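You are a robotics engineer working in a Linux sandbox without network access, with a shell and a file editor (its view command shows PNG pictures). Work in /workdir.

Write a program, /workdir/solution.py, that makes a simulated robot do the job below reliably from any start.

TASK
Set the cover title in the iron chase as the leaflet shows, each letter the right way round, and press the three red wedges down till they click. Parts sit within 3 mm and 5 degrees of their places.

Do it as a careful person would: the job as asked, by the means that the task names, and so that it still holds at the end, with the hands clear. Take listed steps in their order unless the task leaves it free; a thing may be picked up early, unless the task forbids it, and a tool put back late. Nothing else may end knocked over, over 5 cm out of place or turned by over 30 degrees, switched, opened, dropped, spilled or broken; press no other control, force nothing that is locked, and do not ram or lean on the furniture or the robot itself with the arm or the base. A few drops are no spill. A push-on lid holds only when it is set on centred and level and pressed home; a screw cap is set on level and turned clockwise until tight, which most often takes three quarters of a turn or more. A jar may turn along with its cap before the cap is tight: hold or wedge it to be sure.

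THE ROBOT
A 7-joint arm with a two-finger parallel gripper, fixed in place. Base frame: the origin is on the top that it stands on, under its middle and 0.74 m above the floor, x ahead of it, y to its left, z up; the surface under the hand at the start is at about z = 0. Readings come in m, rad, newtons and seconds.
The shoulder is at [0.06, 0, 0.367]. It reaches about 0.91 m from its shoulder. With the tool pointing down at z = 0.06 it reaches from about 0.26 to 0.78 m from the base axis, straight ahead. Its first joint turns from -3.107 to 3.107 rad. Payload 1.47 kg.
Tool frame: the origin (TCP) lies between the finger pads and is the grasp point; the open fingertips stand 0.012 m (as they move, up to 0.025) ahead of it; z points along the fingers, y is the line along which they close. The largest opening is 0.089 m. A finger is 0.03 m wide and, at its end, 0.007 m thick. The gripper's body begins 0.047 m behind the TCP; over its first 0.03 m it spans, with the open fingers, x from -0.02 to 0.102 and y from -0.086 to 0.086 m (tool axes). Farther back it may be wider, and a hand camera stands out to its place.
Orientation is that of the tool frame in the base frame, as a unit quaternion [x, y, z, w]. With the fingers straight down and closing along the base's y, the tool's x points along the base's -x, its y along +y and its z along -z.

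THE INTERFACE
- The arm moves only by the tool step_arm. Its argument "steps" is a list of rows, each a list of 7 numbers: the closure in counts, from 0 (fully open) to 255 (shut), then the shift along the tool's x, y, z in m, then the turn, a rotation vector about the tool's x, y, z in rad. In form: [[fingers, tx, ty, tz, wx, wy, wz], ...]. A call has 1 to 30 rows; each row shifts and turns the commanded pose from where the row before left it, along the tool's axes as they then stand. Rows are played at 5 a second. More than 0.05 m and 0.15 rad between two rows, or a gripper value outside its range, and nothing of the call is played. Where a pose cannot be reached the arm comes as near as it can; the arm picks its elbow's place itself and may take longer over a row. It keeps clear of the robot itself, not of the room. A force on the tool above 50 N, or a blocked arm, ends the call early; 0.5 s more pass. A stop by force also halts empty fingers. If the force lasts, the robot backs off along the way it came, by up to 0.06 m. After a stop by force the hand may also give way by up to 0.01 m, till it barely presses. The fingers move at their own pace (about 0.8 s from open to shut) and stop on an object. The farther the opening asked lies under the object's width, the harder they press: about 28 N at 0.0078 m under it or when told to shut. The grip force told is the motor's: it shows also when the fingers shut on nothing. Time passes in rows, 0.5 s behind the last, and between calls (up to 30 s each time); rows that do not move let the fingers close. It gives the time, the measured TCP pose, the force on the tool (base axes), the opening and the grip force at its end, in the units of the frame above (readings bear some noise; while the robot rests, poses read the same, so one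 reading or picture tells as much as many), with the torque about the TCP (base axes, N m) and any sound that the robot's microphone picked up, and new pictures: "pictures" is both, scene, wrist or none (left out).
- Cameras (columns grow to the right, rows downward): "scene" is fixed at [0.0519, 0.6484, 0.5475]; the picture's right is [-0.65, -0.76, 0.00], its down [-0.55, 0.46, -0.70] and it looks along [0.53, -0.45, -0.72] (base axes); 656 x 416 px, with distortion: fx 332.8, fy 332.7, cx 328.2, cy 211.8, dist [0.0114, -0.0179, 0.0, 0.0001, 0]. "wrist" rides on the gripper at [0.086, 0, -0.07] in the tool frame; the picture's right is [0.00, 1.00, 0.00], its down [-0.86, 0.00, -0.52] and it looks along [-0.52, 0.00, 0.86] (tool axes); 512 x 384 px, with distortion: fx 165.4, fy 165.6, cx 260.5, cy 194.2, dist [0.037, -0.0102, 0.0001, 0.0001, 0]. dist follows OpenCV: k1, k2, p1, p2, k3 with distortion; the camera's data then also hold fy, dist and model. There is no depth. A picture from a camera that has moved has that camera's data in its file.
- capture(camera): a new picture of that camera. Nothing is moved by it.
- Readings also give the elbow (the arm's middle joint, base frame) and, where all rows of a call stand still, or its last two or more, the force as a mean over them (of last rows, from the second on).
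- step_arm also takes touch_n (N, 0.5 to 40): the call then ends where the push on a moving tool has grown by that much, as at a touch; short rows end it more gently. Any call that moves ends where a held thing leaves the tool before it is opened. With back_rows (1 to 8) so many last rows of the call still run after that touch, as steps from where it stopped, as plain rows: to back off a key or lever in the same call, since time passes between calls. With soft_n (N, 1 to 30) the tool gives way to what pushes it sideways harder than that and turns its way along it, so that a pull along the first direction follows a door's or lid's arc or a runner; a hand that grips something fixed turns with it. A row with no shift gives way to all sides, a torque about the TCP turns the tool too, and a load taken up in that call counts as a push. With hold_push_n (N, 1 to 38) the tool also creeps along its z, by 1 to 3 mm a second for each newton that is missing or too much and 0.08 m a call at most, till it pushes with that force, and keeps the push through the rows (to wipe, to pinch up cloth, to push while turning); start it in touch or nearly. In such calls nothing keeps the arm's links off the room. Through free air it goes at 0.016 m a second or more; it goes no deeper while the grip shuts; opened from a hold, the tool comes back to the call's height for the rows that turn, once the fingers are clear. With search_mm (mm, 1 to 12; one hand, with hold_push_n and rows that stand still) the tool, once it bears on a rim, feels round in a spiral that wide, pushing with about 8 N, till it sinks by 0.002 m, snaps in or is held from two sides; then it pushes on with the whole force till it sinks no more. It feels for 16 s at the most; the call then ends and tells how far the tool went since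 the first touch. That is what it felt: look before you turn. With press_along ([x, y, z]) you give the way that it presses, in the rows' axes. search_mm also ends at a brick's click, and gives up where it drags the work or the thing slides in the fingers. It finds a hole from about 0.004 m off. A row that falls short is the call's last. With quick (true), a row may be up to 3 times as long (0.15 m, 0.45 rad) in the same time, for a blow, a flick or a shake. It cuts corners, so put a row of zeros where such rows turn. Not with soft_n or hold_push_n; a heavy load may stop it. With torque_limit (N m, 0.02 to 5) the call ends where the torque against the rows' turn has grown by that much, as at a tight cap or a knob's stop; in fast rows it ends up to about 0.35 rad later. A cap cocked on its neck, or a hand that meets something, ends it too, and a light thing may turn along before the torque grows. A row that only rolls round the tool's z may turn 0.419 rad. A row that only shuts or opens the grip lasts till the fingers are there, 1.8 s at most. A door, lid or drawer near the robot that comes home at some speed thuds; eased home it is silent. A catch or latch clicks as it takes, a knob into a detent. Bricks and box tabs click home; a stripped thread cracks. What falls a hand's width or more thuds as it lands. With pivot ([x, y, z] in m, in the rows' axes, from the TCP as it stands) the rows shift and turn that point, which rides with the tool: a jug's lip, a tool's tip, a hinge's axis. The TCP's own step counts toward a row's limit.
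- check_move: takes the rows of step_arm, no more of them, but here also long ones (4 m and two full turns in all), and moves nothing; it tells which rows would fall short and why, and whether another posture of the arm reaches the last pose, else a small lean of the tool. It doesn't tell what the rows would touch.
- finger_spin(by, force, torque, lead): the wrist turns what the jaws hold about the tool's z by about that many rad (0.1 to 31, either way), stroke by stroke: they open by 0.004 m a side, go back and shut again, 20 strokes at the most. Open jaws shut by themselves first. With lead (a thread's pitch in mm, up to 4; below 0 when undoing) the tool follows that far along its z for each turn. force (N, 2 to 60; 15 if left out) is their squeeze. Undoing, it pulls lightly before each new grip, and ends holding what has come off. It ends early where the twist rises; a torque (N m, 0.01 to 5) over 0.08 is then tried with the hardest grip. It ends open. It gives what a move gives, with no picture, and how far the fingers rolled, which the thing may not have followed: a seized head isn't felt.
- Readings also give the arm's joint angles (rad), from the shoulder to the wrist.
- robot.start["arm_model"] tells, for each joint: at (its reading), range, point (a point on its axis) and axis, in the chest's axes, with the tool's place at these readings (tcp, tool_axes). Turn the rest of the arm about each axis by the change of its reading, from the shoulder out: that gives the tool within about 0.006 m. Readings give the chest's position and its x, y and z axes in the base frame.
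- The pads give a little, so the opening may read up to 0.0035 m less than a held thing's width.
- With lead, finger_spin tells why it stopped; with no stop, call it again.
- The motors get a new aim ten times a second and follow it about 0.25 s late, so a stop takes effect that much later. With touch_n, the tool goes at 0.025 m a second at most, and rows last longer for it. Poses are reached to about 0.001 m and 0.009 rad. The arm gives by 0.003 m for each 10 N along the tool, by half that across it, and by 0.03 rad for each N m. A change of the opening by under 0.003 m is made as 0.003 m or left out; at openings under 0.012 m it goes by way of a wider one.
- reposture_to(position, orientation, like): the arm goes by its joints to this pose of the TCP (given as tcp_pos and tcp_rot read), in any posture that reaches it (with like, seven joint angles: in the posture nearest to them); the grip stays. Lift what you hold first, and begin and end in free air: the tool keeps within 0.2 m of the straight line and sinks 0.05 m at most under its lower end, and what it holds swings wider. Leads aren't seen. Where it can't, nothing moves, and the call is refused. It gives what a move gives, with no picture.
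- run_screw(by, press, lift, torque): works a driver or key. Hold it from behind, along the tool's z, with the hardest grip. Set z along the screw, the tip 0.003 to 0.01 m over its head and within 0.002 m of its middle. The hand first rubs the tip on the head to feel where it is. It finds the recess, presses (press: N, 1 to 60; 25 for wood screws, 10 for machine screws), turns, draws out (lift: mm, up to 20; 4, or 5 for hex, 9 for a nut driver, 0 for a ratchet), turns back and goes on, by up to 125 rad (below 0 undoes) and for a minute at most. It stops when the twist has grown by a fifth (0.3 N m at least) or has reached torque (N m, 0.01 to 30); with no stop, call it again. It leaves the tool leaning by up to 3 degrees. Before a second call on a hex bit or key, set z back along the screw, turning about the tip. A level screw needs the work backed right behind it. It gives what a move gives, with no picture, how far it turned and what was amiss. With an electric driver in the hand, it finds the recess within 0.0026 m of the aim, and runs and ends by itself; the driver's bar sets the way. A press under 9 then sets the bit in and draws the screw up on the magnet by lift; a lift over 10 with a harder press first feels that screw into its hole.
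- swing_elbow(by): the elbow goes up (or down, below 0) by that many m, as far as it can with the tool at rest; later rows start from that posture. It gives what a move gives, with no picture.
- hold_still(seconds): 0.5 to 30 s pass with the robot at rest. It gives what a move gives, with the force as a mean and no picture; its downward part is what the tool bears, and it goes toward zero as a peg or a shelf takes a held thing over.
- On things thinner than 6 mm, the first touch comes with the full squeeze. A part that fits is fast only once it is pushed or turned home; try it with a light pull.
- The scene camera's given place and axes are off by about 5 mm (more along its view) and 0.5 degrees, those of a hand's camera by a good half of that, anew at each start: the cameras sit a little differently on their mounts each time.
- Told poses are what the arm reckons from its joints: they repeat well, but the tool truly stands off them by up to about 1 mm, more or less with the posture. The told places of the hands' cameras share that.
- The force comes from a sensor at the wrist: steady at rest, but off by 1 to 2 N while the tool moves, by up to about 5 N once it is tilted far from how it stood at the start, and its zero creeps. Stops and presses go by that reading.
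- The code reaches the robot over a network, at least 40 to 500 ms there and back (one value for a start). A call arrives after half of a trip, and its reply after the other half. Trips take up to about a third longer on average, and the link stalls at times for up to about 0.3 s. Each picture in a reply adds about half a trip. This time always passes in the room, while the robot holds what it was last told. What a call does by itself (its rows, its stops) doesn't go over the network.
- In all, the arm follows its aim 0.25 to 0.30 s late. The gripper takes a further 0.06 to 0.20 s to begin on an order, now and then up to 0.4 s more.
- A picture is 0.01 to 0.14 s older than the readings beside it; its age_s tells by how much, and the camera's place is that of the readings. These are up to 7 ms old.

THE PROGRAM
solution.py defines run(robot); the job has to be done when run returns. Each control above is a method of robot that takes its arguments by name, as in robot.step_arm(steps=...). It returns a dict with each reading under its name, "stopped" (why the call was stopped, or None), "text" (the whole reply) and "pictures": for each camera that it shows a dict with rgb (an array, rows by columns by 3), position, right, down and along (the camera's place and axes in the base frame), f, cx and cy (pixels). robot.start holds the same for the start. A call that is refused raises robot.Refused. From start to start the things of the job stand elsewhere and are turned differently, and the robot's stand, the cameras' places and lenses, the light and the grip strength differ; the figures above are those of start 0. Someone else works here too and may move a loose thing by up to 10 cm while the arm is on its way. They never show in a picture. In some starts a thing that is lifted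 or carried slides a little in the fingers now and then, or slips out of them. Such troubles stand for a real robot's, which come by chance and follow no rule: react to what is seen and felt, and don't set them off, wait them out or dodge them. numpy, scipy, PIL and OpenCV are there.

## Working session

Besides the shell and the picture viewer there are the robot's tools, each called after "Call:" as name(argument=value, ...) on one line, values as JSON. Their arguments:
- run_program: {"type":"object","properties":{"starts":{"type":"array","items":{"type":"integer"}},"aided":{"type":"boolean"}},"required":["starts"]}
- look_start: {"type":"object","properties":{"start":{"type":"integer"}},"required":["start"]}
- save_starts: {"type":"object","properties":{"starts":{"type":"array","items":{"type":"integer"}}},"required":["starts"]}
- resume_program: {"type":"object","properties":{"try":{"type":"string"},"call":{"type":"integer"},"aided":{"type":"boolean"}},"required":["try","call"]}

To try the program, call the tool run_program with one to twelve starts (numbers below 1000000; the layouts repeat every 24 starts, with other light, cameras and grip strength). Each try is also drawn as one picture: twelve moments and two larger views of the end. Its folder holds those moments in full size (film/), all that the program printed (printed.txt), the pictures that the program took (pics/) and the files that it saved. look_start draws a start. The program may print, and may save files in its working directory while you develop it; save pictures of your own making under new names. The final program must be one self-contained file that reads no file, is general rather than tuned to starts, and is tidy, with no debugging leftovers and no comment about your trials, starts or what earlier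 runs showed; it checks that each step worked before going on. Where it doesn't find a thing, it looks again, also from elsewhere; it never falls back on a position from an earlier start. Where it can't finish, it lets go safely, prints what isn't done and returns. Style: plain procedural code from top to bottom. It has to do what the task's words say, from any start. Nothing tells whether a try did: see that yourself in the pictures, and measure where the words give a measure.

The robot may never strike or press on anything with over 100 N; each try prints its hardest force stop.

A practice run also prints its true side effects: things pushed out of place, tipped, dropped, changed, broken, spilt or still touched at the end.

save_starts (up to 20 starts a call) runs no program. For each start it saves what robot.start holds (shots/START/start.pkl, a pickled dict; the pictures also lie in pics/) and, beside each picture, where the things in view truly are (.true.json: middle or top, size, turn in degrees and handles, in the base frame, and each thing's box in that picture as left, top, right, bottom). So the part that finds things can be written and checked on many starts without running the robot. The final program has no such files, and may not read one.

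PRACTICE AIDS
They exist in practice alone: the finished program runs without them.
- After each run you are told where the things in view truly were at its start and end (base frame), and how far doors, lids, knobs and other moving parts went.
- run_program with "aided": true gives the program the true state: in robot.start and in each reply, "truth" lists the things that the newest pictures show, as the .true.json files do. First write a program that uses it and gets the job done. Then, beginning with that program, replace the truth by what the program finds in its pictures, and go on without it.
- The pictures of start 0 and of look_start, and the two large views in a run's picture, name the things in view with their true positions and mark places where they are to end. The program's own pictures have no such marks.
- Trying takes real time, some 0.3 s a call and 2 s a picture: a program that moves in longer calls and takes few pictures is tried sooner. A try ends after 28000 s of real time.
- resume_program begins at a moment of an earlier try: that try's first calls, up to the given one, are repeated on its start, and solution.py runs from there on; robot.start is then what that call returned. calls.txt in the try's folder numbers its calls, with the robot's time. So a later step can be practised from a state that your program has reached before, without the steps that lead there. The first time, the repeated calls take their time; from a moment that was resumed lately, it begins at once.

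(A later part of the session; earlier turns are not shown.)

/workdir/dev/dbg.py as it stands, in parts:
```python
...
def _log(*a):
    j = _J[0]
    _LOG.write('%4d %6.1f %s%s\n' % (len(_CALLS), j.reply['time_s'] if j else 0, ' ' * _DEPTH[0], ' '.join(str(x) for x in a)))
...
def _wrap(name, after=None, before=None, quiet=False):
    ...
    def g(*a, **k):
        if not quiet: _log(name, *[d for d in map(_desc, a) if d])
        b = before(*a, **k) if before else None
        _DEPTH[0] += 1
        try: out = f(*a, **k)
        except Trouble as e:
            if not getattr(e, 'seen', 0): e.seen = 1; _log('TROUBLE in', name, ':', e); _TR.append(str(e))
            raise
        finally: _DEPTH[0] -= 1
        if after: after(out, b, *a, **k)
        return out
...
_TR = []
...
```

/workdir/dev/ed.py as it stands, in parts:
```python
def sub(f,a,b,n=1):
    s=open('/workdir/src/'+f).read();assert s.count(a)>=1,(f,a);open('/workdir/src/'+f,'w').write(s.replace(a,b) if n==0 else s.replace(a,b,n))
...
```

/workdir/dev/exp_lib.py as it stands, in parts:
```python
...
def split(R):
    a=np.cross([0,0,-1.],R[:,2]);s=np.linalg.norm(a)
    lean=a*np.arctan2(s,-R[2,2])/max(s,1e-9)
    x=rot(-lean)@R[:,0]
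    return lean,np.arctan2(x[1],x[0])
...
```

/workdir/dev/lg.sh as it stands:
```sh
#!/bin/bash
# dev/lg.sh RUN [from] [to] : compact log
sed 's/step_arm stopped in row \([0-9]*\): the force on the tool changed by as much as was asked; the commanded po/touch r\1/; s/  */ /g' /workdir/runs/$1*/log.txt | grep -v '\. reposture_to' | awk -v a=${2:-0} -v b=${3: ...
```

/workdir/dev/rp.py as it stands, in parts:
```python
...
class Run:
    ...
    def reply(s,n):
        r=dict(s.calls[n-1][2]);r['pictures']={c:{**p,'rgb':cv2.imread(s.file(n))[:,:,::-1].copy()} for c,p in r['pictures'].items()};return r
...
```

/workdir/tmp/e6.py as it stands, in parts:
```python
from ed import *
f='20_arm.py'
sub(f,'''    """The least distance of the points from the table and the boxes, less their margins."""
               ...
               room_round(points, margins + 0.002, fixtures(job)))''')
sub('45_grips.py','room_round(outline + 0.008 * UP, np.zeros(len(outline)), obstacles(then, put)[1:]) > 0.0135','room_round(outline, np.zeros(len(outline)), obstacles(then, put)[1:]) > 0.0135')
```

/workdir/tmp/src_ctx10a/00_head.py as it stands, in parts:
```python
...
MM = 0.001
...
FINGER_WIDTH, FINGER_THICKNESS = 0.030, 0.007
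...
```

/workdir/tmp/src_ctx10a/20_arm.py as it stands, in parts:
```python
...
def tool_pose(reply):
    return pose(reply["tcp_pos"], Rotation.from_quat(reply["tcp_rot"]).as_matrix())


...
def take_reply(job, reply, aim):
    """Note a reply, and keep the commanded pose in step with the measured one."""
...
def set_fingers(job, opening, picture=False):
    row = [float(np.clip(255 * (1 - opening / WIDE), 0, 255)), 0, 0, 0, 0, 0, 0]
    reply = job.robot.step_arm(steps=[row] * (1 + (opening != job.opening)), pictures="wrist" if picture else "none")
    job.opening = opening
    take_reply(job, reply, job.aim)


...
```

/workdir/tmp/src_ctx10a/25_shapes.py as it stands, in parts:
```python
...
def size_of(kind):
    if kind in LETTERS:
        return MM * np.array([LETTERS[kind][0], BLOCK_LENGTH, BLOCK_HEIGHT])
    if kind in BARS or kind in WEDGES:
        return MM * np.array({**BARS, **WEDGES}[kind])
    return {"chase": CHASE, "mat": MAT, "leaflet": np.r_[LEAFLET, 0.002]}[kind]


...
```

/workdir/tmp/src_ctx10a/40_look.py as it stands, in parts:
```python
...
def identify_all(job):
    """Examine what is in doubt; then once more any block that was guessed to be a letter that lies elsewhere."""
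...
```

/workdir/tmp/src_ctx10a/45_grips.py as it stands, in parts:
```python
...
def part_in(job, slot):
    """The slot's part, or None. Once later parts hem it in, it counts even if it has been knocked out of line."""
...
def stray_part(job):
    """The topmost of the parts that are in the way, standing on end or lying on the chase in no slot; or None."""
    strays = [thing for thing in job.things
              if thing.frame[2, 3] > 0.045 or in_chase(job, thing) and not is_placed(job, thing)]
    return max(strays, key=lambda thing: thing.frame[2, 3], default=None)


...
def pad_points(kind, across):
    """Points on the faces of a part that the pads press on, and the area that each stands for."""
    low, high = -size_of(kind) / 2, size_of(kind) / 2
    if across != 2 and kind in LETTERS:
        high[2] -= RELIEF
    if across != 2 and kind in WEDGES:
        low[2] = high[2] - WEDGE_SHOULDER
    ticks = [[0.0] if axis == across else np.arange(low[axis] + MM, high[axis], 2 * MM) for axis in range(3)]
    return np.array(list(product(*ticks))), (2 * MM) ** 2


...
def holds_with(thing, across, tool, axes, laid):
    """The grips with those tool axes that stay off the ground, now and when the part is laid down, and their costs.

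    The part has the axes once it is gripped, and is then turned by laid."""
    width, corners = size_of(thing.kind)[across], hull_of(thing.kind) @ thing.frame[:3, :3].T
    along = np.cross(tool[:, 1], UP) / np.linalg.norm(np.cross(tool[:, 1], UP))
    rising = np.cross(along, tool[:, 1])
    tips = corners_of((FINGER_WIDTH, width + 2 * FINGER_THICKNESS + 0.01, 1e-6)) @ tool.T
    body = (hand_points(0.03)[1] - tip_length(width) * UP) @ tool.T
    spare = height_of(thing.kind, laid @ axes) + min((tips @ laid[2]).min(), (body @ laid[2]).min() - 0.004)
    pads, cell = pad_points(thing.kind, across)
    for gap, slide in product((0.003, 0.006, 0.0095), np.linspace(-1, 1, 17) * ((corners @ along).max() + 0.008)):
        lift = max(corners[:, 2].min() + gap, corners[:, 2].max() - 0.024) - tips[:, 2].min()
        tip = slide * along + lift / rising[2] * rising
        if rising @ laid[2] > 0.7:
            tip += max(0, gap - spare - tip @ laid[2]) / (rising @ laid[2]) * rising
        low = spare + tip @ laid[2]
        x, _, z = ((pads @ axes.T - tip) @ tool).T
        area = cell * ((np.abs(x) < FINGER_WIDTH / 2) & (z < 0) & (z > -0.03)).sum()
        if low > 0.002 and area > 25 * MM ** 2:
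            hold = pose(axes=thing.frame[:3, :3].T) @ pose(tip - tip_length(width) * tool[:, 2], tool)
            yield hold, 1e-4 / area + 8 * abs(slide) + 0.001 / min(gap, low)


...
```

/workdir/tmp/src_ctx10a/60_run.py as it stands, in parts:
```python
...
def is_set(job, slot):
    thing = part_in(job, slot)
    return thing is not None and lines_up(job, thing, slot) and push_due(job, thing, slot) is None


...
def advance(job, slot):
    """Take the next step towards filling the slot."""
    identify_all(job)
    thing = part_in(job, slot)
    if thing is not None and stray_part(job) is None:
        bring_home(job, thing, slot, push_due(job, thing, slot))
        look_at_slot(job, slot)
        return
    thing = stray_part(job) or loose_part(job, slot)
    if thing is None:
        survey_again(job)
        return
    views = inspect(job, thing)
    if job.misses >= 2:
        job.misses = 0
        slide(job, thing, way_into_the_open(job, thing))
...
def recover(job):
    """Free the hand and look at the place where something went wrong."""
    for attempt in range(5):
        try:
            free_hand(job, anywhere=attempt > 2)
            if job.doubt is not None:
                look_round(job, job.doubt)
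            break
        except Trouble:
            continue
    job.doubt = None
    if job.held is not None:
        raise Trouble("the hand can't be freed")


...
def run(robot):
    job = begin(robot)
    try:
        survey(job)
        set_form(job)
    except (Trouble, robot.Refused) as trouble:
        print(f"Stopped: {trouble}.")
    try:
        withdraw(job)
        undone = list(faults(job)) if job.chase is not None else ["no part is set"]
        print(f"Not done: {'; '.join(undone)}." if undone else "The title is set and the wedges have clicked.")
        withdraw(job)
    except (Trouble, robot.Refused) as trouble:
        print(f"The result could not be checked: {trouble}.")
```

View /workdir/runs/043_start238/film.png

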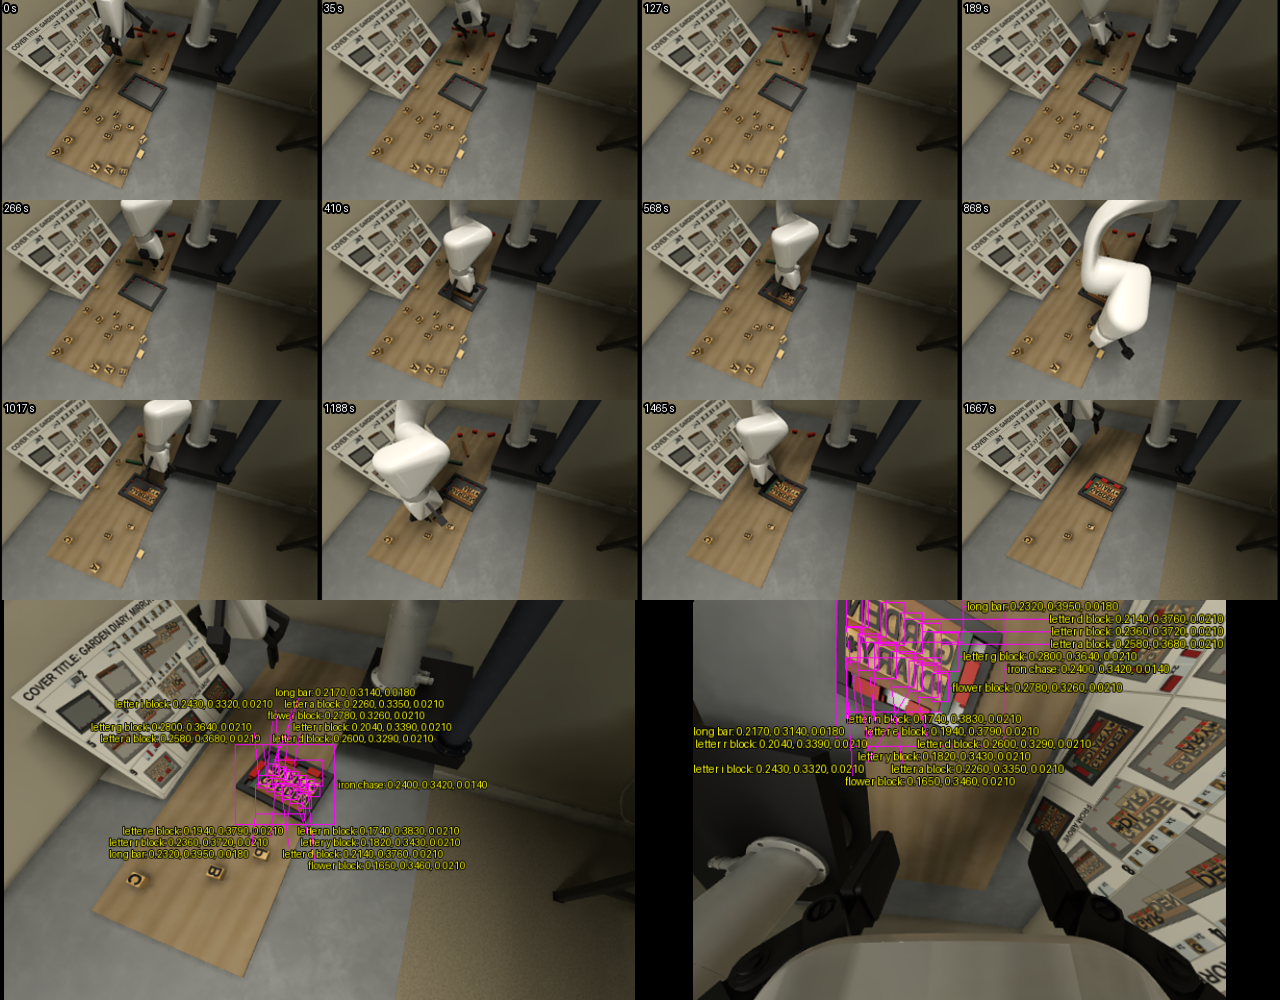

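```bash
cd /workdir; sed -n 58,135p runs/043_start238/calls.txt | awk '{printf "%s:%s:%s  ", $1,$2,substr($4,1,4)} END {print ""}'; cat > tmp/mont.py <<'EOF'
import sys, glob, cv2, numpy as np
run, a, b = sys.argv[1], int(sys.argv[2]), int(sys.argv[3])
fs = [f for f in sorted(glob.glob(f'runs/{run}/pics/*_wrist.png')) if a <= int(f.split('/')[-1].split('_')[0]) <= b]
ims = []
for f in fs:
    im = cv2.resize(cv2.imread(f), (400, 300)); cv2.putText(im, f.split('/')[-1][:3], (5, 20), 0, 0.7, (0, 255, 255), 2); ims.append(im)
while len(ims) % 4: ims.append(np.zeros_like(ims[0]))
cv2.imwrite('tmp/a.png', np.vstack([np.hstack(ims[i:i + 4]) for i in range(0, len(ims), 4)]))
print(len(fs))
EOF
python tmp/mont.py 043_start238 68 112
```

```text
58:151.2:repo  59:152.3:step  60:155.1:repo  61:156.1:step  62:159.0:repo  63:160.0:step  64:167.9:repo  65:168.9:step  66:171.8:repo  67:172.8:step  68:175.7:repo  69:176.7:step  70:179.6:repo  71:180.6:step  72:183.9:repo  73:184.9:step  74:189.4:repo  75:190.4:step  76:193.6:step  77:195.9:repo  78:196.9:step  79:201.8:step  80:203.6:step  81:205.2:step  82:207.8:step  83:209.0:hold  84:210.9:repo  85:212.7:step  86:214.8:repo  87:215.8:step  88:219.8:repo  89:220.8:step  90:223.8:repo  91:224.8:step  92:228.2:step  93:233.5:repo  94:234.5:step  95:239.4:step  96:241.2:step  97:243.0:step  98:245.6:step  99:246.9:hold  100:248.7:repo  101:250.7:step  102:252.7:repo  103:253.7:step  104:257.7:repo  105:258.7:step  106:261.6:repo  107:262.6:step  108:266.1:step  109:267.4:repo  110:272.2:step  111:275.8:step  112:278.9:step  113:280.7:repo  114:282.7:step  115:288.0:repo  116:289.0:step  117:293.1:repo  118:294.1:step  119:297.1:repo  120:298.1:step  121:301.2:step  122:306.5:repo  123:307.5:step  124:312.5:step  125:314.1:step  126:315.8:step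  127:318.4:step  128:319.6:hold  129:321.3:repo  130:323.2:step  131:325.0:repo  132:326.0:step  133:330.1:repo  134:331.1:step  135:333.0:repo  
15
```

View /workdir/tmp/a.png

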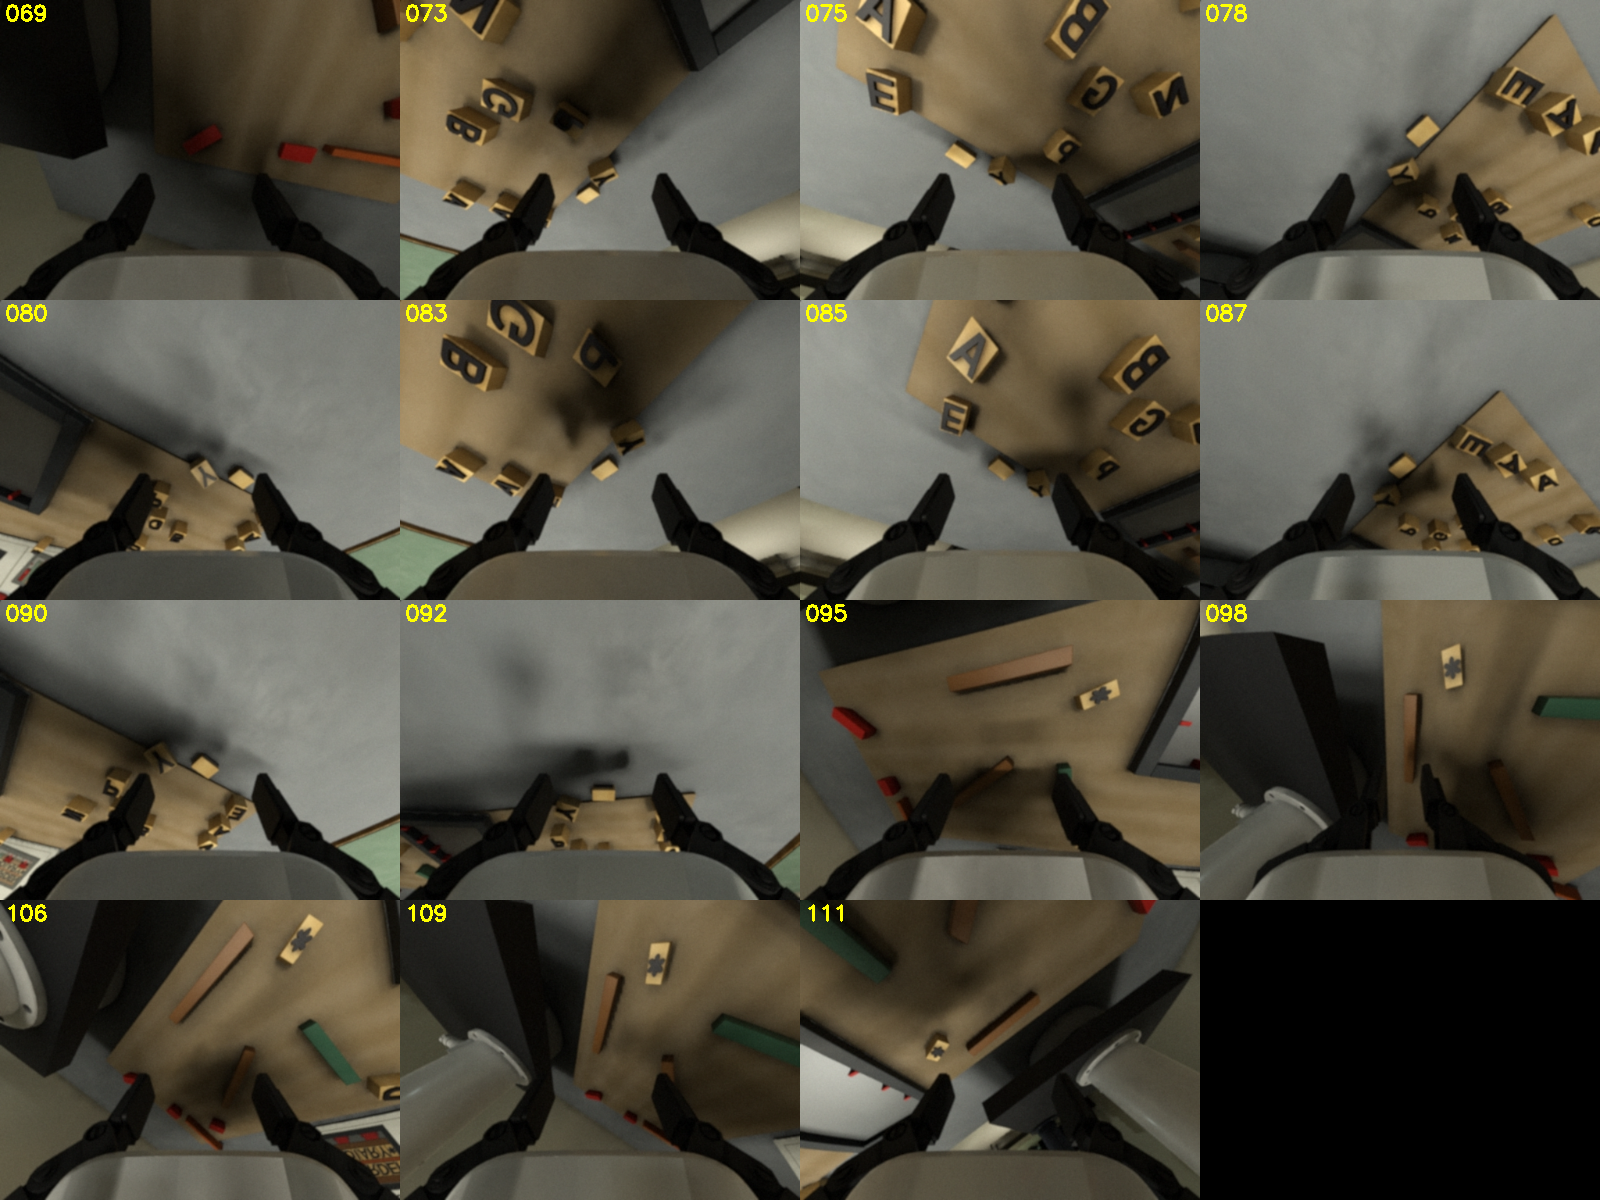

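```bash
cd /workdir; cat > dev/stop150.py <<'EOF'
_advance150 = advance
def advance(job, slot):
    if len(_CALLS) > 150: raise SystemError("enough")
    _advance150(job, slot)
EOF
cat dev/build.py; python dev/build.py dbg stop150
```

```text
import glob,sys
def source(): return ''.join(open(f).read() for f in sorted(glob.glob('/workdir/src/*.py')))
if __name__=='__main__':
    s=source()
    for extra in sys.argv[1:]: s+='\n\n'+open(f'/workdir/dev/{extra}.py').read()
    compile(s,'solution.py','exec');open('/workdir/solution.py','w').write(s);print(len(s.splitlines()),'lines')
2239 lines
```

View /workdir/runs/043_start229/film.png

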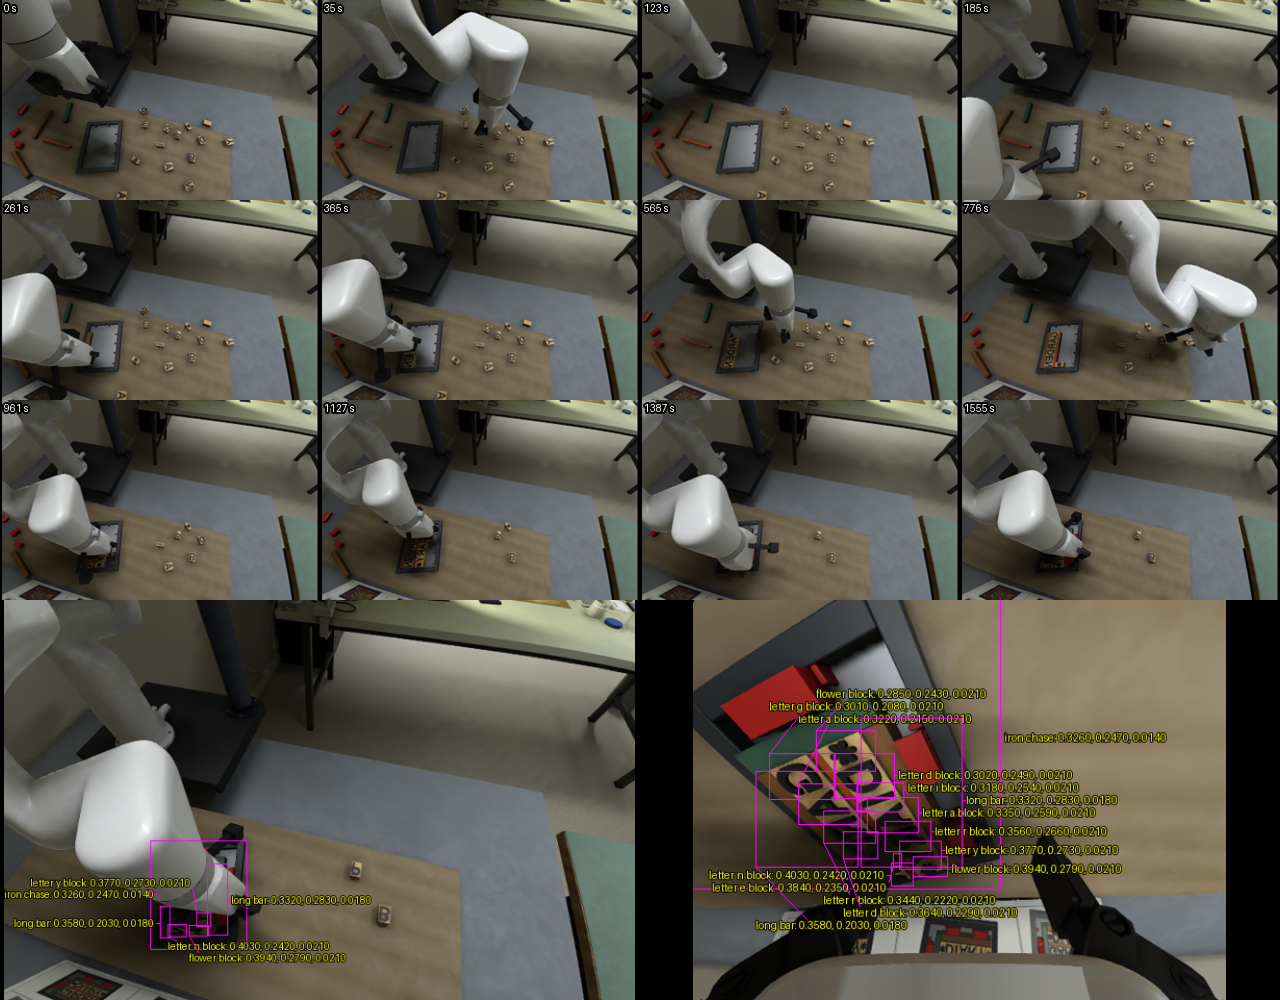

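Call:
run_program(starts=[238])

```text
start 238: the program ran to its end; ended at 377 s after 153 calls; force stops 0; side effects: none; picture: runs/044_start238/film.png
truly, at the start (base frame, m): iron chase middle [0.239, 0.342, 0.014], turned -11.0 degrees; letter n block middle [0.297, 0.5, 0.018], turned -11.0 degrees; letter e block middle [0.168, 0.69, 0.018], turned 105.0 degrees; letter d block middle [0.436, 0.215, 0.018], turned -18.0 degrees; letter r block middle [0.438, 0.713, 0.018], turned 130.0 degrees; letter a block middle [0.219, 0.699, 0.018], turned -99.0 degrees; letter g block middle [0.267, 0.549, 0.018], turned -81.0 degrees; flower block middle [0.464, 0.398, 0.018], turned -109.0 degrees; letter y block middle [0.149, 0.561, 0.016], turned -28.0 degrees; letter r block middle [0.431, 0.524, 0.018], turned 174.0 degrees; letter a block middle [0.271, 0.711, 0.018], turned 78.0 degrees; letter i block middle [0.135, 0.613, 0.006], turned 167.0 degrees; letter d block middle [0.355, 0.545, 0.018], turned -24.0 degrees; flower block middle [0.232, 0.205, 0.018], turned -161.0 degrees; long bar middle [0.34, 0.06, 0.015], turned -54.0 degrees; long bar middle [0.198, 0.116, 0.015], turned 93.0 degrees
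truly, at the end (base frame, m): iron chase middle [0.239, 0.342, 0.014], turned -11.0 degrees; letter n block middle [0.174, 0.383, 0.021], turned -10.0 degrees; letter e block middle [0.194, 0.38, 0.021], turned -11.0 degrees; letter d block middle [0.436, 0.215, 0.018], turned -18.0 degrees; letter r block middle [0.438, 0.713, 0.018], turned 130.0 degrees; letter a block middle [0.219, 0.699, 0.018], turned -99.0 degrees; letter g block middle [0.267, 0.549, 0.018], turned -81.0 degrees; flower block middle [0.464, 0.398, 0.018], turned -109.0 degrees; letter y block middle [0.149, 0.561, 0.016], turned -27.0 degrees; letter r block middle [0.431, 0.524, 0.018], turned 174.0 degrees; letter a block middle [0.271, 0.711, 0.018], turned 78.0 degrees; letter i block middle [0.135, 0.613, 0.006], turned 167.0 degrees; letter d block middle [0.355, 0.545, 0.018], turned -24.0 degrees; flower block middle [0.232, 0.205, 0.018], turned -161.0 degrees; long bar middle [0.34, 0.06, 0.015], turned -54.0 degrees; long bar middle [0.232, 0.395, 0.018], turned -11.0 degrees
Traceback (most recent call last):
  File "solution.py", line 2227, in run
    try: _run(_Robot(robot))
         ~~~~^^^^^^^^^^^^^^^
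  File "solution.py", line 2133, in run
    set_form(job)
    ~~~~~~~~^^^^^
  File "solution.py", line 2099, in set_form
    advance(job, slot)
    ~~~~~~~^^^^^^^^^^^
  File "solution.py", line 2238, in advance
    if len(_CALLS) > 150: raise SystemError("enough")
                          ^^^^^^^^^^^^^^^^^^^^^^^^^^^
SystemError: enough

cpu 42 mem 344 real 347 s, sim 377 s, troubles 0
```

```bash
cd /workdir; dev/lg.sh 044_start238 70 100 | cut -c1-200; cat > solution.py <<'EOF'
def run(robot):
    print(robot.start["text"][:900])
EOF
```

```text
 71 178.5 forget [I [139.3 612.2 6.2] up[-1.0 0.0 -0.0] m0.68 r0.55]
 73 183.6 mount [ 1.9 2.6 -1.3] [-0.2 -0.3 -0.1] missing [] 23
 73 183.6 advance <long bar>
 73 183.6 inspect [long bar [199.2 115.9 15.1] m0.72 r0.00]
 75 189.1 refresh [ 0.1 -0.3 -0.2] [-0.0 0.0 -0.1]
 75 189.1 stage [long bar [198.9 115.8 14.9] m0.72 r0.00] <long bar>
 78 195.4 refresh [0.2 0.3 0.0] [ 0.0 0.0 -0.3]
 81 204.9 took: opening 16.0 width 20.0 q [ 0.6 -0.1 -0.1 3.0 0.3 0.6 -1.3]
 81 204.9 put_down
 83 208.1 in hand [-0.9 0.2 1.0] [ 0.0 -1.3 -0.1]
 84 208.1 ! touch r24 [0.1 0.2 0.1]
 84 213.8 lowered: off [ 0.4 -0.3 0.2] [-0.3 0.2 -0.3] q [ 0.7 0.6 0.0 2.2 0.0 0.3 -0.4]
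 87 219.5 advance <long bar>
 87 219.5 inspect [long bar [411.2 303.9 15.0] m0.72 r0.00]
 89 222.6 refresh [-0.2 2.8 -0.0] [-0.0 -0.0 -0.1]
 89 222.6 set_in [long bar [413.8 302.8 15.0] m0.72 r0.00] <long bar>
 92 227.5 refresh [-0.3 -0.1 0.0] [-0.0 -0.0 0.0]
 95 237.0 took: opening 14.8 width 15.0 q [ 0.7 0.4 0.0 2.3 0.0 0.5 -0.4]
 97 241.0 in hand [0.2 0.3 0.8] [ 0.5 -0.4 0.7]
 97 241.0 chase [0.1 0.1 0.0] [ 0.0 -0.0 0.2] match 0.62
 98 241.0 ! touch r23 [-0.4 0.1 0.1]
 98 246.6 lowered: off [ 0.1 -0.1 -0.6] [-0.0 0.2 -0.2] q [ 1.1 0.5 0.0 2.4 -0.0 0.3 1.3]
 99 246.6 ! touch r9s [ 0.9 -0.2 -0.4]
```

Call:
resume_program(try="043_start238", call=80)

```text
start 238: the program ran to its end; ended at 204 s after 0 calls; force stops 0; side effects: ty foot is still touched; picture: runs/045_start238/film.png
truly, at the start (base frame, m): iron chase middle [0.239, 0.342, 0.014], turned -11.0 degrees; letter n block middle [0.297, 0.5, 0.018], turned -11.0 degrees; letter e block middle [0.168, 0.69, 0.018], turned 105.0 degrees; letter d block middle [0.436, 0.215, 0.018], turned -18.0 degrees; letter r block middle [0.438, 0.713, 0.018], turned 130.0 degrees; letter a block middle [0.219, 0.699, 0.018], turned -99.0 degrees; letter g block middle [0.267, 0.549, 0.018], turned -81.0 degrees; flower block middle [0.464, 0.398, 0.018], turned -109.0 degrees; letter y block middle [0.149, 0.561, 0.016], turned -28.0 degrees; letter r block middle [0.431, 0.524, 0.018], turned 174.0 degrees; letter a block middle [0.271, 0.711, 0.018], turned 78.0 degrees; letter i block middle [0.135, 0.613, 0.006], turned 167.0 degrees; letter d block middle [0.355, 0.545, 0.018], turned -24.0 degrees; flower block middle [0.232, 0.205, 0.018], turned -161.0 degrees; long bar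 middle [0.34, 0.06, 0.015], turned -54.0 degrees; long bar middle [0.198, 0.116, 0.015], turned 93.0 degrees
truly, at the end (base frame, m): iron chase middle [0.239, 0.342, 0.014], turned -11.0 degrees; letter n block middle [0.297, 0.5, 0.018], turned -11.0 degrees; letter e block middle [0.168, 0.69, 0.018], turned 105.0 degrees; letter d block middle [0.436, 0.215, 0.018], turned -18.0 degrees; letter r block middle [0.438, 0.713, 0.018], turned 130.0 degrees; letter a block middle [0.219, 0.699, 0.018], turned -99.0 degrees; letter g block middle [0.267, 0.549, 0.018], turned -81.0 degrees; flower block middle [0.464, 0.398, 0.018], turned -109.0 degrees; letter y block middle [0.149, 0.561, 0.016], turned -28.0 degrees; letter r block middle [0.431, 0.524, 0.018], turned 174.0 degrees; letter a block middle [0.271, 0.711, 0.018], turned 78.0 degrees; letter i block middle [0.135, 0.613, 0.006], turned 167.0 degrees; letter d block middle [0.355, 0.545, 0.018], turned -24.0 degrees; flower block middle [0.232, 0.205, 0.018], turned -161.0 degrees; long bar middle [0.34, 0.06, 0.015], turned -54.0 degrees; long bar middle [0.199, 0.116, 0.015], turned 93.0 degrees
time_s: 203.6
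tcp_pos: [0.2117, 0.1167, 0.0474]
tcp_rot: [0.684, 0.711, -0.118, -0.113]
contact_force: [0.1, -0.8, 2.4]
mean force: [0.71, -0.41, 5.99]
wrist_torque: [-0.04, 0.04, 0.03]
opening: 0.0
grip_force: 22.4
joint angles: [0.541, 0.187, 0.063, 2.922, 0.487, 0.349, -1.487]
elbow: [0.149, 0.057, 0.645]
joints allow a turn about the tool's z of: [4.887, -2.793]
chest position: [0.0, -0.0, 0.367]
chest axes: [[1.0, 0.0, 0.0], [0.0, 1.0, 0.0], [0.0, 0.0, 1.0]]
stopped in row 2: the held thing left the tool; the commanded pose is now the measured one
```

Call:
resume_program(try="043_start238", call=111)

```text
start 238: the program ran to its end; ended at 276 s after 0 calls; force stops 0; side effects: ty foot is still touched; picture: runs/046_start238/film.png
truly, at the start (base frame, m): iron chase middle [0.239, 0.342, 0.014], turned -11.0 degrees; letter n block middle [0.297, 0.5, 0.018], turned -11.0 degrees; letter e block middle [0.168, 0.69, 0.018], turned 105.0 degrees; letter d block middle [0.436, 0.215, 0.018], turned -18.0 degrees; letter r block middle [0.438, 0.713, 0.018], turned 130.0 degrees; letter a block middle [0.219, 0.699, 0.018], turned -99.0 degrees; letter g block middle [0.267, 0.549, 0.018], turned -81.0 degrees; flower block middle [0.464, 0.398, 0.018], turned -109.0 degrees; letter y block middle [0.149, 0.561, 0.016], turned -28.0 degrees; letter r block middle [0.431, 0.524, 0.018], turned 174.0 degrees; letter a block middle [0.271, 0.711, 0.018], turned 78.0 degrees; letter i block middle [0.135, 0.613, 0.006], turned 167.0 degrees; letter d block middle [0.355, 0.545, 0.018], turned -24.0 degrees; flower block middle [0.232, 0.205, 0.018], turned -161.0 degrees; long bar middle [0.34, 0.06, 0.015], turned -54.0 degrees; long bar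 middle [0.198, 0.116, 0.015], turned 93.0 degrees
truly, at the end (base frame, m): iron chase middle [0.239, 0.342, 0.014], turned -11.0 degrees; letter n block middle [0.297, 0.5, 0.018], turned -11.0 degrees; letter e block middle [0.168, 0.69, 0.018], turned 105.0 degrees; letter d block middle [0.436, 0.215, 0.018], turned -18.0 degrees; letter r block middle [0.438, 0.713, 0.018], turned 130.0 degrees; letter a block middle [0.219, 0.699, 0.018], turned -99.0 degrees; letter g block middle [0.267, 0.549, 0.018], turned -81.0 degrees; flower block middle [0.464, 0.398, 0.018], turned -109.0 degrees; letter y block middle [0.149, 0.561, 0.016], turned -28.0 degrees; letter r block middle [0.431, 0.524, 0.018], turned 174.0 degrees; letter a block middle [0.271, 0.711, 0.018], turned 78.0 degrees; letter i block middle [0.135, 0.613, 0.006], turned 167.0 degrees; letter d block middle [0.355, 0.545, 0.018], turned -24.0 degrees; flower block middle [0.232, 0.205, 0.018], turned -161.0 degrees; long bar middle [0.34, 0.06, 0.015], turned -54.0 degrees; long bar middle [0.194, 0.133, 0.015], turned 91.0 degrees
time_s: 275.8
tcp_pos: [0.1952, 0.127, 0.0509]
tcp_rot: [0.703, -0.695, -0.012, 0.148]
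contact_force: [0.8, -1.9, 3.7]
wrist_torque: [-0.01, 0.0, 0.01]
opening: 0.0
grip_force: 20.4
joint angles: [0.688, 0.152, 0.052, 2.957, 0.003, 0.332, 2.297]
elbow: [0.1322, 0.0631, 0.6489]
joints allow a turn about the tool's z of: [0.873, -6.109]
chest position: [0.0, -0.0, 0.367]
chest axes: [[1.0, 0.0, 0.0], [0.0, 1.0, 0.0], [0.0, 0.0, 1.0]]
```

Call:
resume_program(try="043_start238", call=96)

```text
start 238: the program ran to its end; ended at 241 s after 0 calls; force stops 0; side effects: ty foot is still touched; picture: runs/047_start238/film.png
truly, at the start (base frame, m): iron chase middle [0.239, 0.342, 0.014], turned -11.0 degrees; letter n block middle [0.297, 0.5, 0.018], turned -11.0 degrees; letter e block middle [0.168, 0.69, 0.018], turned 105.0 degrees; letter d block middle [0.436, 0.215, 0.018], turned -18.0 degrees; letter r block middle [0.438, 0.713, 0.018], turned 130.0 degrees; letter a block middle [0.219, 0.699, 0.018], turned -99.0 degrees; letter g block middle [0.267, 0.549, 0.018], turned -81.0 degrees; flower block middle [0.464, 0.398, 0.018], turned -109.0 degrees; letter y block middle [0.149, 0.561, 0.016], turned -28.0 degrees; letter r block middle [0.431, 0.524, 0.018], turned 174.0 degrees; letter a block middle [0.271, 0.711, 0.018], turned 78.0 degrees; letter i block middle [0.135, 0.613, 0.006], turned 167.0 degrees; letter d block middle [0.355, 0.545, 0.018], turned -24.0 degrees; flower block middle [0.232, 0.205, 0.018], turned -161.0 degrees; long bar middle [0.34, 0.06, 0.015], turned -54.0 degrees; long bar middle [0.198, 0.116, 0.015], turned 93.0 degrees
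truly, at the end (base frame, m): iron chase middle [0.239, 0.342, 0.014], turned -11.0 degrees; letter n block middle [0.297, 0.5, 0.018], turned -11.0 degrees; letter e block middle [0.168, 0.69, 0.018], turned 105.0 degrees; letter d block middle [0.436, 0.215, 0.018], turned -18.0 degrees; letter r block middle [0.438, 0.713, 0.018], turned 130.0 degrees; letter a block middle [0.219, 0.699, 0.018], turned -99.0 degrees; letter g block middle [0.267, 0.549, 0.018], turned -81.0 degrees; flower block middle [0.464, 0.398, 0.018], turned -109.0 degrees; letter y block middle [0.149, 0.561, 0.016], turned -28.0 degrees; letter r block middle [0.431, 0.524, 0.018], turned 174.0 degrees; letter a block middle [0.271, 0.711, 0.018], turned 78.0 degrees; letter i block middle [0.135, 0.613, 0.006], turned 167.0 degrees; letter d block middle [0.355, 0.545, 0.018], turned -24.0 degrees; flower block middle [0.232, 0.205, 0.018], turned -161.0 degrees; long bar middle [0.34, 0.06, 0.015], turned -54.0 degrees; long bar middle [0.195, 0.116, 0.015], turned 91.0 degrees
time_s: 241.2
tcp_pos: [0.2105, 0.1169, 0.0466]
tcp_rot: [0.685, 0.711, -0.115, -0.113]
contact_force: [-0.1, -0.2, 2.3]
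mean force: [0.8, -0.85, 7.68]
wrist_torque: [0.01, 0.05, 0.02]
opening: 0.0
grip_force: 22.4
joint angles: [0.567, 0.19, 0.049, 2.927, 0.525, 0.34, -1.515]
elbow: [0.149, 0.06, 0.645]
joints allow a turn about the tool's z of: [4.887, -2.793]
chest position: [0.0, -0.0, 0.367]
chest axes: [[1.0, 0.0, 0.0], [0.0, 1.0, 0.0], [0.0, 0.0, 1.0]]
stopped in row 2: the held thing left the tool; the commanded pose is now the measured one
```

Call:
resume_program(try="043_start238", call=125)

```text
start 238: the program ran to its end; ended at 314 s after 0 calls; force stops 1, the hardest at 77 N; side effects: ty foot is still touched; picture: runs/048_start238/film.png
truly, at the start (base frame, m): iron chase middle [0.239, 0.342, 0.014], turned -11.0 degrees; letter n block middle [0.297, 0.5, 0.018], turned -11.0 degrees; letter e block middle [0.168, 0.69, 0.018], turned 105.0 degrees; letter d block middle [0.436, 0.215, 0.018], turned -18.0 degrees; letter r block middle [0.438, 0.713, 0.018], turned 130.0 degrees; letter a block middle [0.219, 0.699, 0.018], turned -99.0 degrees; letter g block middle [0.267, 0.549, 0.018], turned -81.0 degrees; flower block middle [0.464, 0.398, 0.018], turned -109.0 degrees; letter y block middle [0.149, 0.561, 0.016], turned -28.0 degrees; letter r block middle [0.431, 0.524, 0.018], turned 174.0 degrees; letter a block middle [0.271, 0.711, 0.018], turned 78.0 degrees; letter i block middle [0.135, 0.613, 0.006], turned 167.0 degrees; letter d block middle [0.355, 0.545, 0.018], turned -24.0 degrees; flower block middle [0.232, 0.205, 0.018], turned -161.0 degrees; long bar middle [0.34, 0.06, 0.015], turned -54.0 degrees; long bar middle [0.198, 0.116, 0.015], turned 93.0 degrees
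truly, at the end (base frame, m): iron chase middle [0.239, 0.342, 0.014], turned -11.0 degrees; letter n block middle [0.297, 0.5, 0.018], turned -11.0 degrees; letter e block middle [0.168, 0.69, 0.018], turned 105.0 degrees; letter d block middle [0.436, 0.215, 0.018], turned -18.0 degrees; letter r block middle [0.438, 0.713, 0.018], turned 130.0 degrees; letter a block middle [0.219, 0.699, 0.018], turned -99.0 degrees; letter g block middle [0.267, 0.549, 0.018], turned -81.0 degrees; flower block middle [0.464, 0.398, 0.018], turned -109.0 degrees; letter y block middle [0.149, 0.561, 0.016], turned -27.0 degrees; letter r block middle [0.431, 0.524, 0.018], turned 174.0 degrees; letter a block middle [0.271, 0.711, 0.018], turned 78.0 degrees; letter i block middle [0.135, 0.613, 0.006], turned 167.0 degrees; letter d block middle [0.355, 0.545, 0.018], turned -24.0 degrees; flower block middle [0.232, 0.205, 0.018], turned -161.0 degrees; long bar middle [0.34, 0.06, 0.015], turned -54.0 degrees; long bar middle [0.189, 0.133, 0.015], turned 92.0 degrees
time_s: 314.1
tcp_pos: [0.2073, 0.1328, 0.0459]
tcp_rot: [0.697, 0.699, -0.116, -0.114]
contact_force: [0.0, -0.2, 0.3]
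mean force: [0.0, -0.22, 4.17]
wrist_torque: [-0.04, 0.05, 0.04]
opening: 0.0
grip_force: 21.9
joint angles: [0.597, 0.202, 0.08, 2.906, 0.572, 0.346, -1.466]
elbow: [0.149, 0.065, 0.643]
joints allow a turn about the tool's z of: [4.887, -2.793]
chest position: [0.0, -0.0, 0.367]
chest axes: [[1.0, 0.0, 0.0], [0.0, 1.0, 0.0], [0.0, 0.0, 1.0]]
stops so far: 1, the hardest at 77 N
stopped in row 2: the force on the tool passed its limit at 77 N (the readings are from after the stop); the commanded pose is now the measured one
```

```bash
cd /workdir
PYTHONPATH=dev python - <<'EOF'
from ed import *
sub("45_grips.py", '''    """Points on the faces of a part that the pads press on, and the area that each stands for."""
    low, high = -size_of(kind) / 2, size_of(kind) / 2
''', '''    """Points on each of the two faces of a part that the pads press on, and the area that a point stands for."""
    low, high = -size_of(kind) / 2, size_of(kind) / 2
''')
sub("45_grips.py", '''    ticks = [[0.0] if axis == across else np.arange(low[axis] + MM, high[axis], 2 * MM) for axis in range(3)]
    return np.array(list(product(*ticks))), (2 * MM) ** 2
''', '''    ticks = [[0.0] if axis == across else np.arange(low[axis] + MM, high[axis], 2 * MM) for axis in range(3)]
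    return np.array(list(product(*ticks))) + np.outer((low[across], high[across]), np.eye(3)[across])[:, None], 4e-6
''')
sub("45_grips.py", '''    """The grips with those tool axes that stay off the ground, now and when the part is laid down, and their costs.

    The part has the axes once it is gripped, and is then turned by laid."""''', '''    """The grips with those tool axes that stay off the ground, now and when the part is laid down, and their costs.

    Both fingertips have to reach well past the part's edge, or they would ride up over it as they close.
    The part has the axes once it is gripped, and is then turned by laid."""''')
sub("45_grips.py", '''        x, _, z = ((pads @ axes.T - tip) @ tool).T
        area = cell * ((np.abs(x) < FINGER_WIDTH / 2) & (z < 0) & (z > -0.03)).sum()
        if low > 0.002 and area > 25 * MM ** 2:
''', '''        x, _, z = ((pads @ thing.frame[:3, :3].T - tip) @ tool).T
        covered = (np.abs(x) < FINGER_WIDTH / 2) & (z < 0) & (z > -0.03)
        area, bite = cell * covered.sum(0).min(), (-z * covered).max(0).min()
        if low > 0.002 and area > 25 * MM ** 2 and bite > 0.003:
''')
sub("20_arm.py", '''    job.opening = opening
    take_reply(job, reply, job.aim)
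''', '''    job.opening = opening
    take_reply(job, reply, tool_pose(reply) if reply["stopped"] else job.aim)
''')
sub("60_run.py", '''    identify_all(job)
    thing = part_in(job, slot)
    if thing is not None and stray_part(job) is None:
''', '''    identify_all(job)
    if is_set(job, slot):
        return
    thing = part_in(job, slot)
    if thing is not None and stray_part(job) is None:
''')
sub("60_run.py", '''        except Trouble:
            recover(job)
''', '''        except Exception as trouble:
            print(f"Looking again: {trouble}.")
            recover(job)
''')
sub("60_run.py", '''        except Trouble:
            continue
''', '''        except Exception as trouble:
            print(f"Looking again: {trouble}.")
''')
sub("60_run.py", '''    except (Trouble, robot.Refused) as trouble:
        print(f"Stopped''', '''    except Exception as trouble:
        print(f"Stopped''')
sub("60_run.py", '''    except (Trouble, robot.Refused) as trouble:
        print(f"The result''', '''    except Exception as trouble:
        print(f"The result''')
s = open('dev/dbg.py').read()
s = s.replace('''            raise
        finally: _DEPTH[0] -= 1''', '''            raise
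        except Exception as e:
            if not getattr(e, 'seen', 0): e.seen = 1; _log('TROUBLE BUG in', name, traceback.format_exc()); _TR.append(str(e))
            raise
        finally: _DEPTH[0] -= 1''')
open('dev/dbg.py', 'w').write(s)
s = open('dev/stop150.py').read().replace('SystemError', 'KeyboardInterrupt'); open('dev/stop150.py', 'w').write(s)
EOF
python dev/build.py; awk 'length>120' solution.py; cat tmp/p4.py; cat dev/env.py | head -40
```

```text
2147 lines
"""whole chains: mode real = parts as they lie; mode drop = random poses"""
import sys;sys.path.insert(0,'dev')
from env import *
from multiprocessing import Pool
S=pickle.load(open('tmp/scan_old.pkl','rb'))
import signal
LIM=40
def _h(*a): raise TimeoutError
signal.signal(signal.SIGALRM,_h)
def chain(job,thing,slot,rng):
    res=''
    for k in range(6):
        if setting_grip(job,thing,slot): return res+'.'
        g=staging_grip(job,thing,slot)
        if not g: return res+'X'
        f=g.put.tool@inverse(g.put.hold);thing.frame=pose(f[:3,3]+rng.normal(0,1,3)*(.001,.001,0),turn((0,0,rng.normal(0,.02)))@f[:3,:3])
        res+=str(turns_left(thing.kind,up_of(thing.kind,f[:3,:3])))
    return res+'LOOP'
def one(a):
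    s,mode=a
    D=load(s);job=begin(Record(start=D['start']));job.mat,job.leaflet,job.tint,job.chase,job.things=S[s]
    out=[];t0=time.time();rng=np.random.default_rng(s);n=0
    for i,slot in enumerate(job.slots):
        thing=loose_part(job,slot);f0=thing.frame
        if thing is None: continue
        if mode=='drop' and rng.random()<0.5:
            for _ in range(200):
                axes=turn((0,0,rng.uniform(0,7)))@([np.eye(3)]+ways_to_lie(thing.kind)[:1 if thing.kind in BARS else None])[rng.integers(2 if thing.kind in BARS else 1+len(ways_to_lie(thing.kind)))]
                u=rng.uniform(0,.8);p=f0[:3,3]*(1-u)+job.chase[:3,3]*u+rng.normal(0,.02,3)
                thing.frame=pose((*p[:2],ground(job,p)+height_of(thing.kind,axes)+1e-4),axes)
                pts=carry(thing.frame,lattice(-size_of(thing.kind)/2,size_of(thing.kind)/2,.004))
                if room_round(pts,np.zeros(len(pts)),obstacles(job,thing)+fixtures(job))>-0.003 and room_round(pts,np.zeros(len(pts)),obstacles(job,thing)[1:])>0 and not within(job.chase,CHASE,p): break
            else: thing.frame=f0
            f0=thing.frame;n+=1
        elif mode=='drop': thing.frame=job.chase@slot.place;continue
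        tt=time.time();signal.alarm(LIM)
        try: res=chain(job,thing,slot,rng)
        except TimeoutError: res='TIME'
        signal.alarm(0)
        if res[-1]!='.' or len(res)>4: out.append(f'\n   {slot.kind}: {res} at {np.round(f0[:3,3]*1e3)} up {np.round(f0[2,:3],1)} {time.time()-tt:.0f}s')
        if res[-1]!='.': pickle.dump((s,i,f0,[(t.kind,t.frame) for t in job.things if t is not thing]),open(f'tmp/fail_{mode}_{s}_{i}.pkl','wb'))
        thing.frame=job.chase@slot.place
    return f'layout {s-24} n {n} {time.time()-t0:.0f}s '+''.join(out)
if __name__=='__main__':
    with Pool(2) as p:
        for m in p.imap(one,[(s,sys.argv[1]) for s in [int(a) for a in sys.argv[2:]] or range(24,48)]): print(m,flush=True)
import sys;sys.path.insert(0,'/workdir/dev')
import data,build,glob,pickle,time
from show import br,grid
from data import load,truths
for _f in sorted(glob.glob('/workdir/src/*.py')): exec(compile(open(_f).read(),_f,'exec'))
np.set_printoptions(precision=2,suppress=True,linewidth=160)
def V(job,r):
    job.reply=r;job.tool=tool_pose(r);return view_of(job,r)
def tframe(t): return flat(*t['centre'],np.radians(t['yaw']))
def draw(view,items,scale=2,crop=None):
    im=cv2.resize(br(view.rgb),None,fx=scale,fy=scale,interpolation=cv2.INTER_CUBIC)
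    for form,frame,*rest in items:
        P,pl,n,sh=trace(view,form,frame)
        for p in pl[sh>0.05]:
            q=(p+0.5+0.5j)*scale-0.5-0.5j
            if 0<=q.real<im.shape[1] and 0<=q.imag<im.shape[0]: cv2.circle(im,(int(q.real*8),int(q.imag*8)),6,(255,0,255),-1,cv2.LINE_AA,3)
        if rest:
            q=pixels(view,frame[:3,3])*scale
            if abs(q)<5000: cv2.putText(im,rest[0],(int(q.real)+15,int(q.imag)-15),0,0.55,(255,0,0),2)
    if crop is not None:
        c,h=crop;q=pixels(view,np.array(c))*scale
        return cv2.getRectSubPix(im,(h,h),(float(q.real),float(q.imag)))
    return im[:int(310*scale)]
MO=pickle.load(open('/workdir/tmp/mounts.pkl','rb'))
def setup(s,calibrated=True):
    D=load(s);job=Record(mount=MO[s][0].copy() if calibrated else np.eye(4),chase=None,things=[])
    scene=view_of(job,D['start'],'scene');job.mat=D['mat'];job.leaflet=job.mat@pose((0,0.18,0))
    sv=[view_of(job,r) for r in D['survey']]
    return D,job,scene,sv
def tint(job,views):
    P=carry(job.mat,np.array(list(product(np.linspace(-.42,.42,40),np.linspace(-.14,.14,14),[MAT[2]]))))
    return np.median(np.concatenate([sample(v.chroma,pixels(v,P))[sample(v.free,pixels(v,P))>0.9] for v in views]),0)
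_view_of=view_of
def view_of(job,reply,camera='wrist'):
    v=_view_of(job,reply,camera);p=reply['pictures'][camera];h,w=p['rgb'].shape[:2]
    v.rgb=cv2.remap(p['rgb'],*cv2.initUndistortRectifyMap(v.lens,np.array(p['dist']),None,v.lens,(w,h),cv2.CV_32FC1),cv2.INTER_CUBIC).astype(np.float32);return v
```

```bash
cd /workdir; export OMP_NUM_THREADS=1 OPENBLAS_NUM_THREADS=1; PYTHONPATH=dev python - <<'EOF'
from ed import *
sub("45_grips.py", '''    return np.array(list(product(*ticks))) + np.outer((low[across], high[across]), np.eye(3)[across])[:, None], 4e-6
''', '''    faces = np.outer((low[across], high[across]), np.eye(3)[across])
    return np.array(list(product(*ticks))) + faces[:, None], (2 * MM) ** 2
''')
EOF
python dev/build.py; time python tmp/p4.py real | tr '\n' ';' | cut -c1-2500; echo; time timeout 400 python tmp/p4.py drop | tr '\n' ';' | cut -c1-3500
```

```text
2148 lines
layout 0 n 0 2s ;layout 1 n 0 5s ;layout 2 n 0 1s ;layout 3 n 0 6s ;layout 4 n 0 4s ;layout 5 n 0 7s ;layout 6 n 0 2s ;layout 7 n 0 2s ;layout 8 n 0 1s ;layout 9 n 0 7s ;layout 10 n 0 4s ;layout 11 n 0 1s ;layout 12 n 0 3s ;layout 13 n 0 5s ;layout 14 n 0 3s ;layout 15 n 0 3s ;layout 16 n 0 4s ;layout 17 n 0 8s ;layout 18 n 0 3s ;layout 19 n 0 4s ;layout 20 n 0 2s ;layout 21 n 0 1s ;layout 22 n 0 6s ;layout 23 n 0 11s ;

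layout 0 n 7 8s ;layout 1 n 12 14s ;layout 2 n 14 15s ;layout 3 n 7 7s ;layout 4 n 6 6s ;layout 5 n 12 14s ;layout 6 n 9 9s ;layout 7 n 8 6s ;layout 8 n 8 5s ;layout 9 n 8 6s ;layout 10 n 12 8s ;layout 11 n 9 10s ;layout 12 n 14 9s ;layout 13 n 14 8s ;layout 14 n 9 8s ;layout 15 n 11 10s ;layout 16 n 11 11s ;layout 17 n 7 6s ;layout 18 n 9 9s ;layout 19 n 7 7s ;layout 20 n 12 13s ;layout 21 n 9 6s ;layout 22 n 11 8s ;layout 23 n 15 9s ;
real	0m50.719s
user	1m34.135s
sys	0m0.224s

real	1m50.072s
user	3m31.162s
sys	0m0.144s
```

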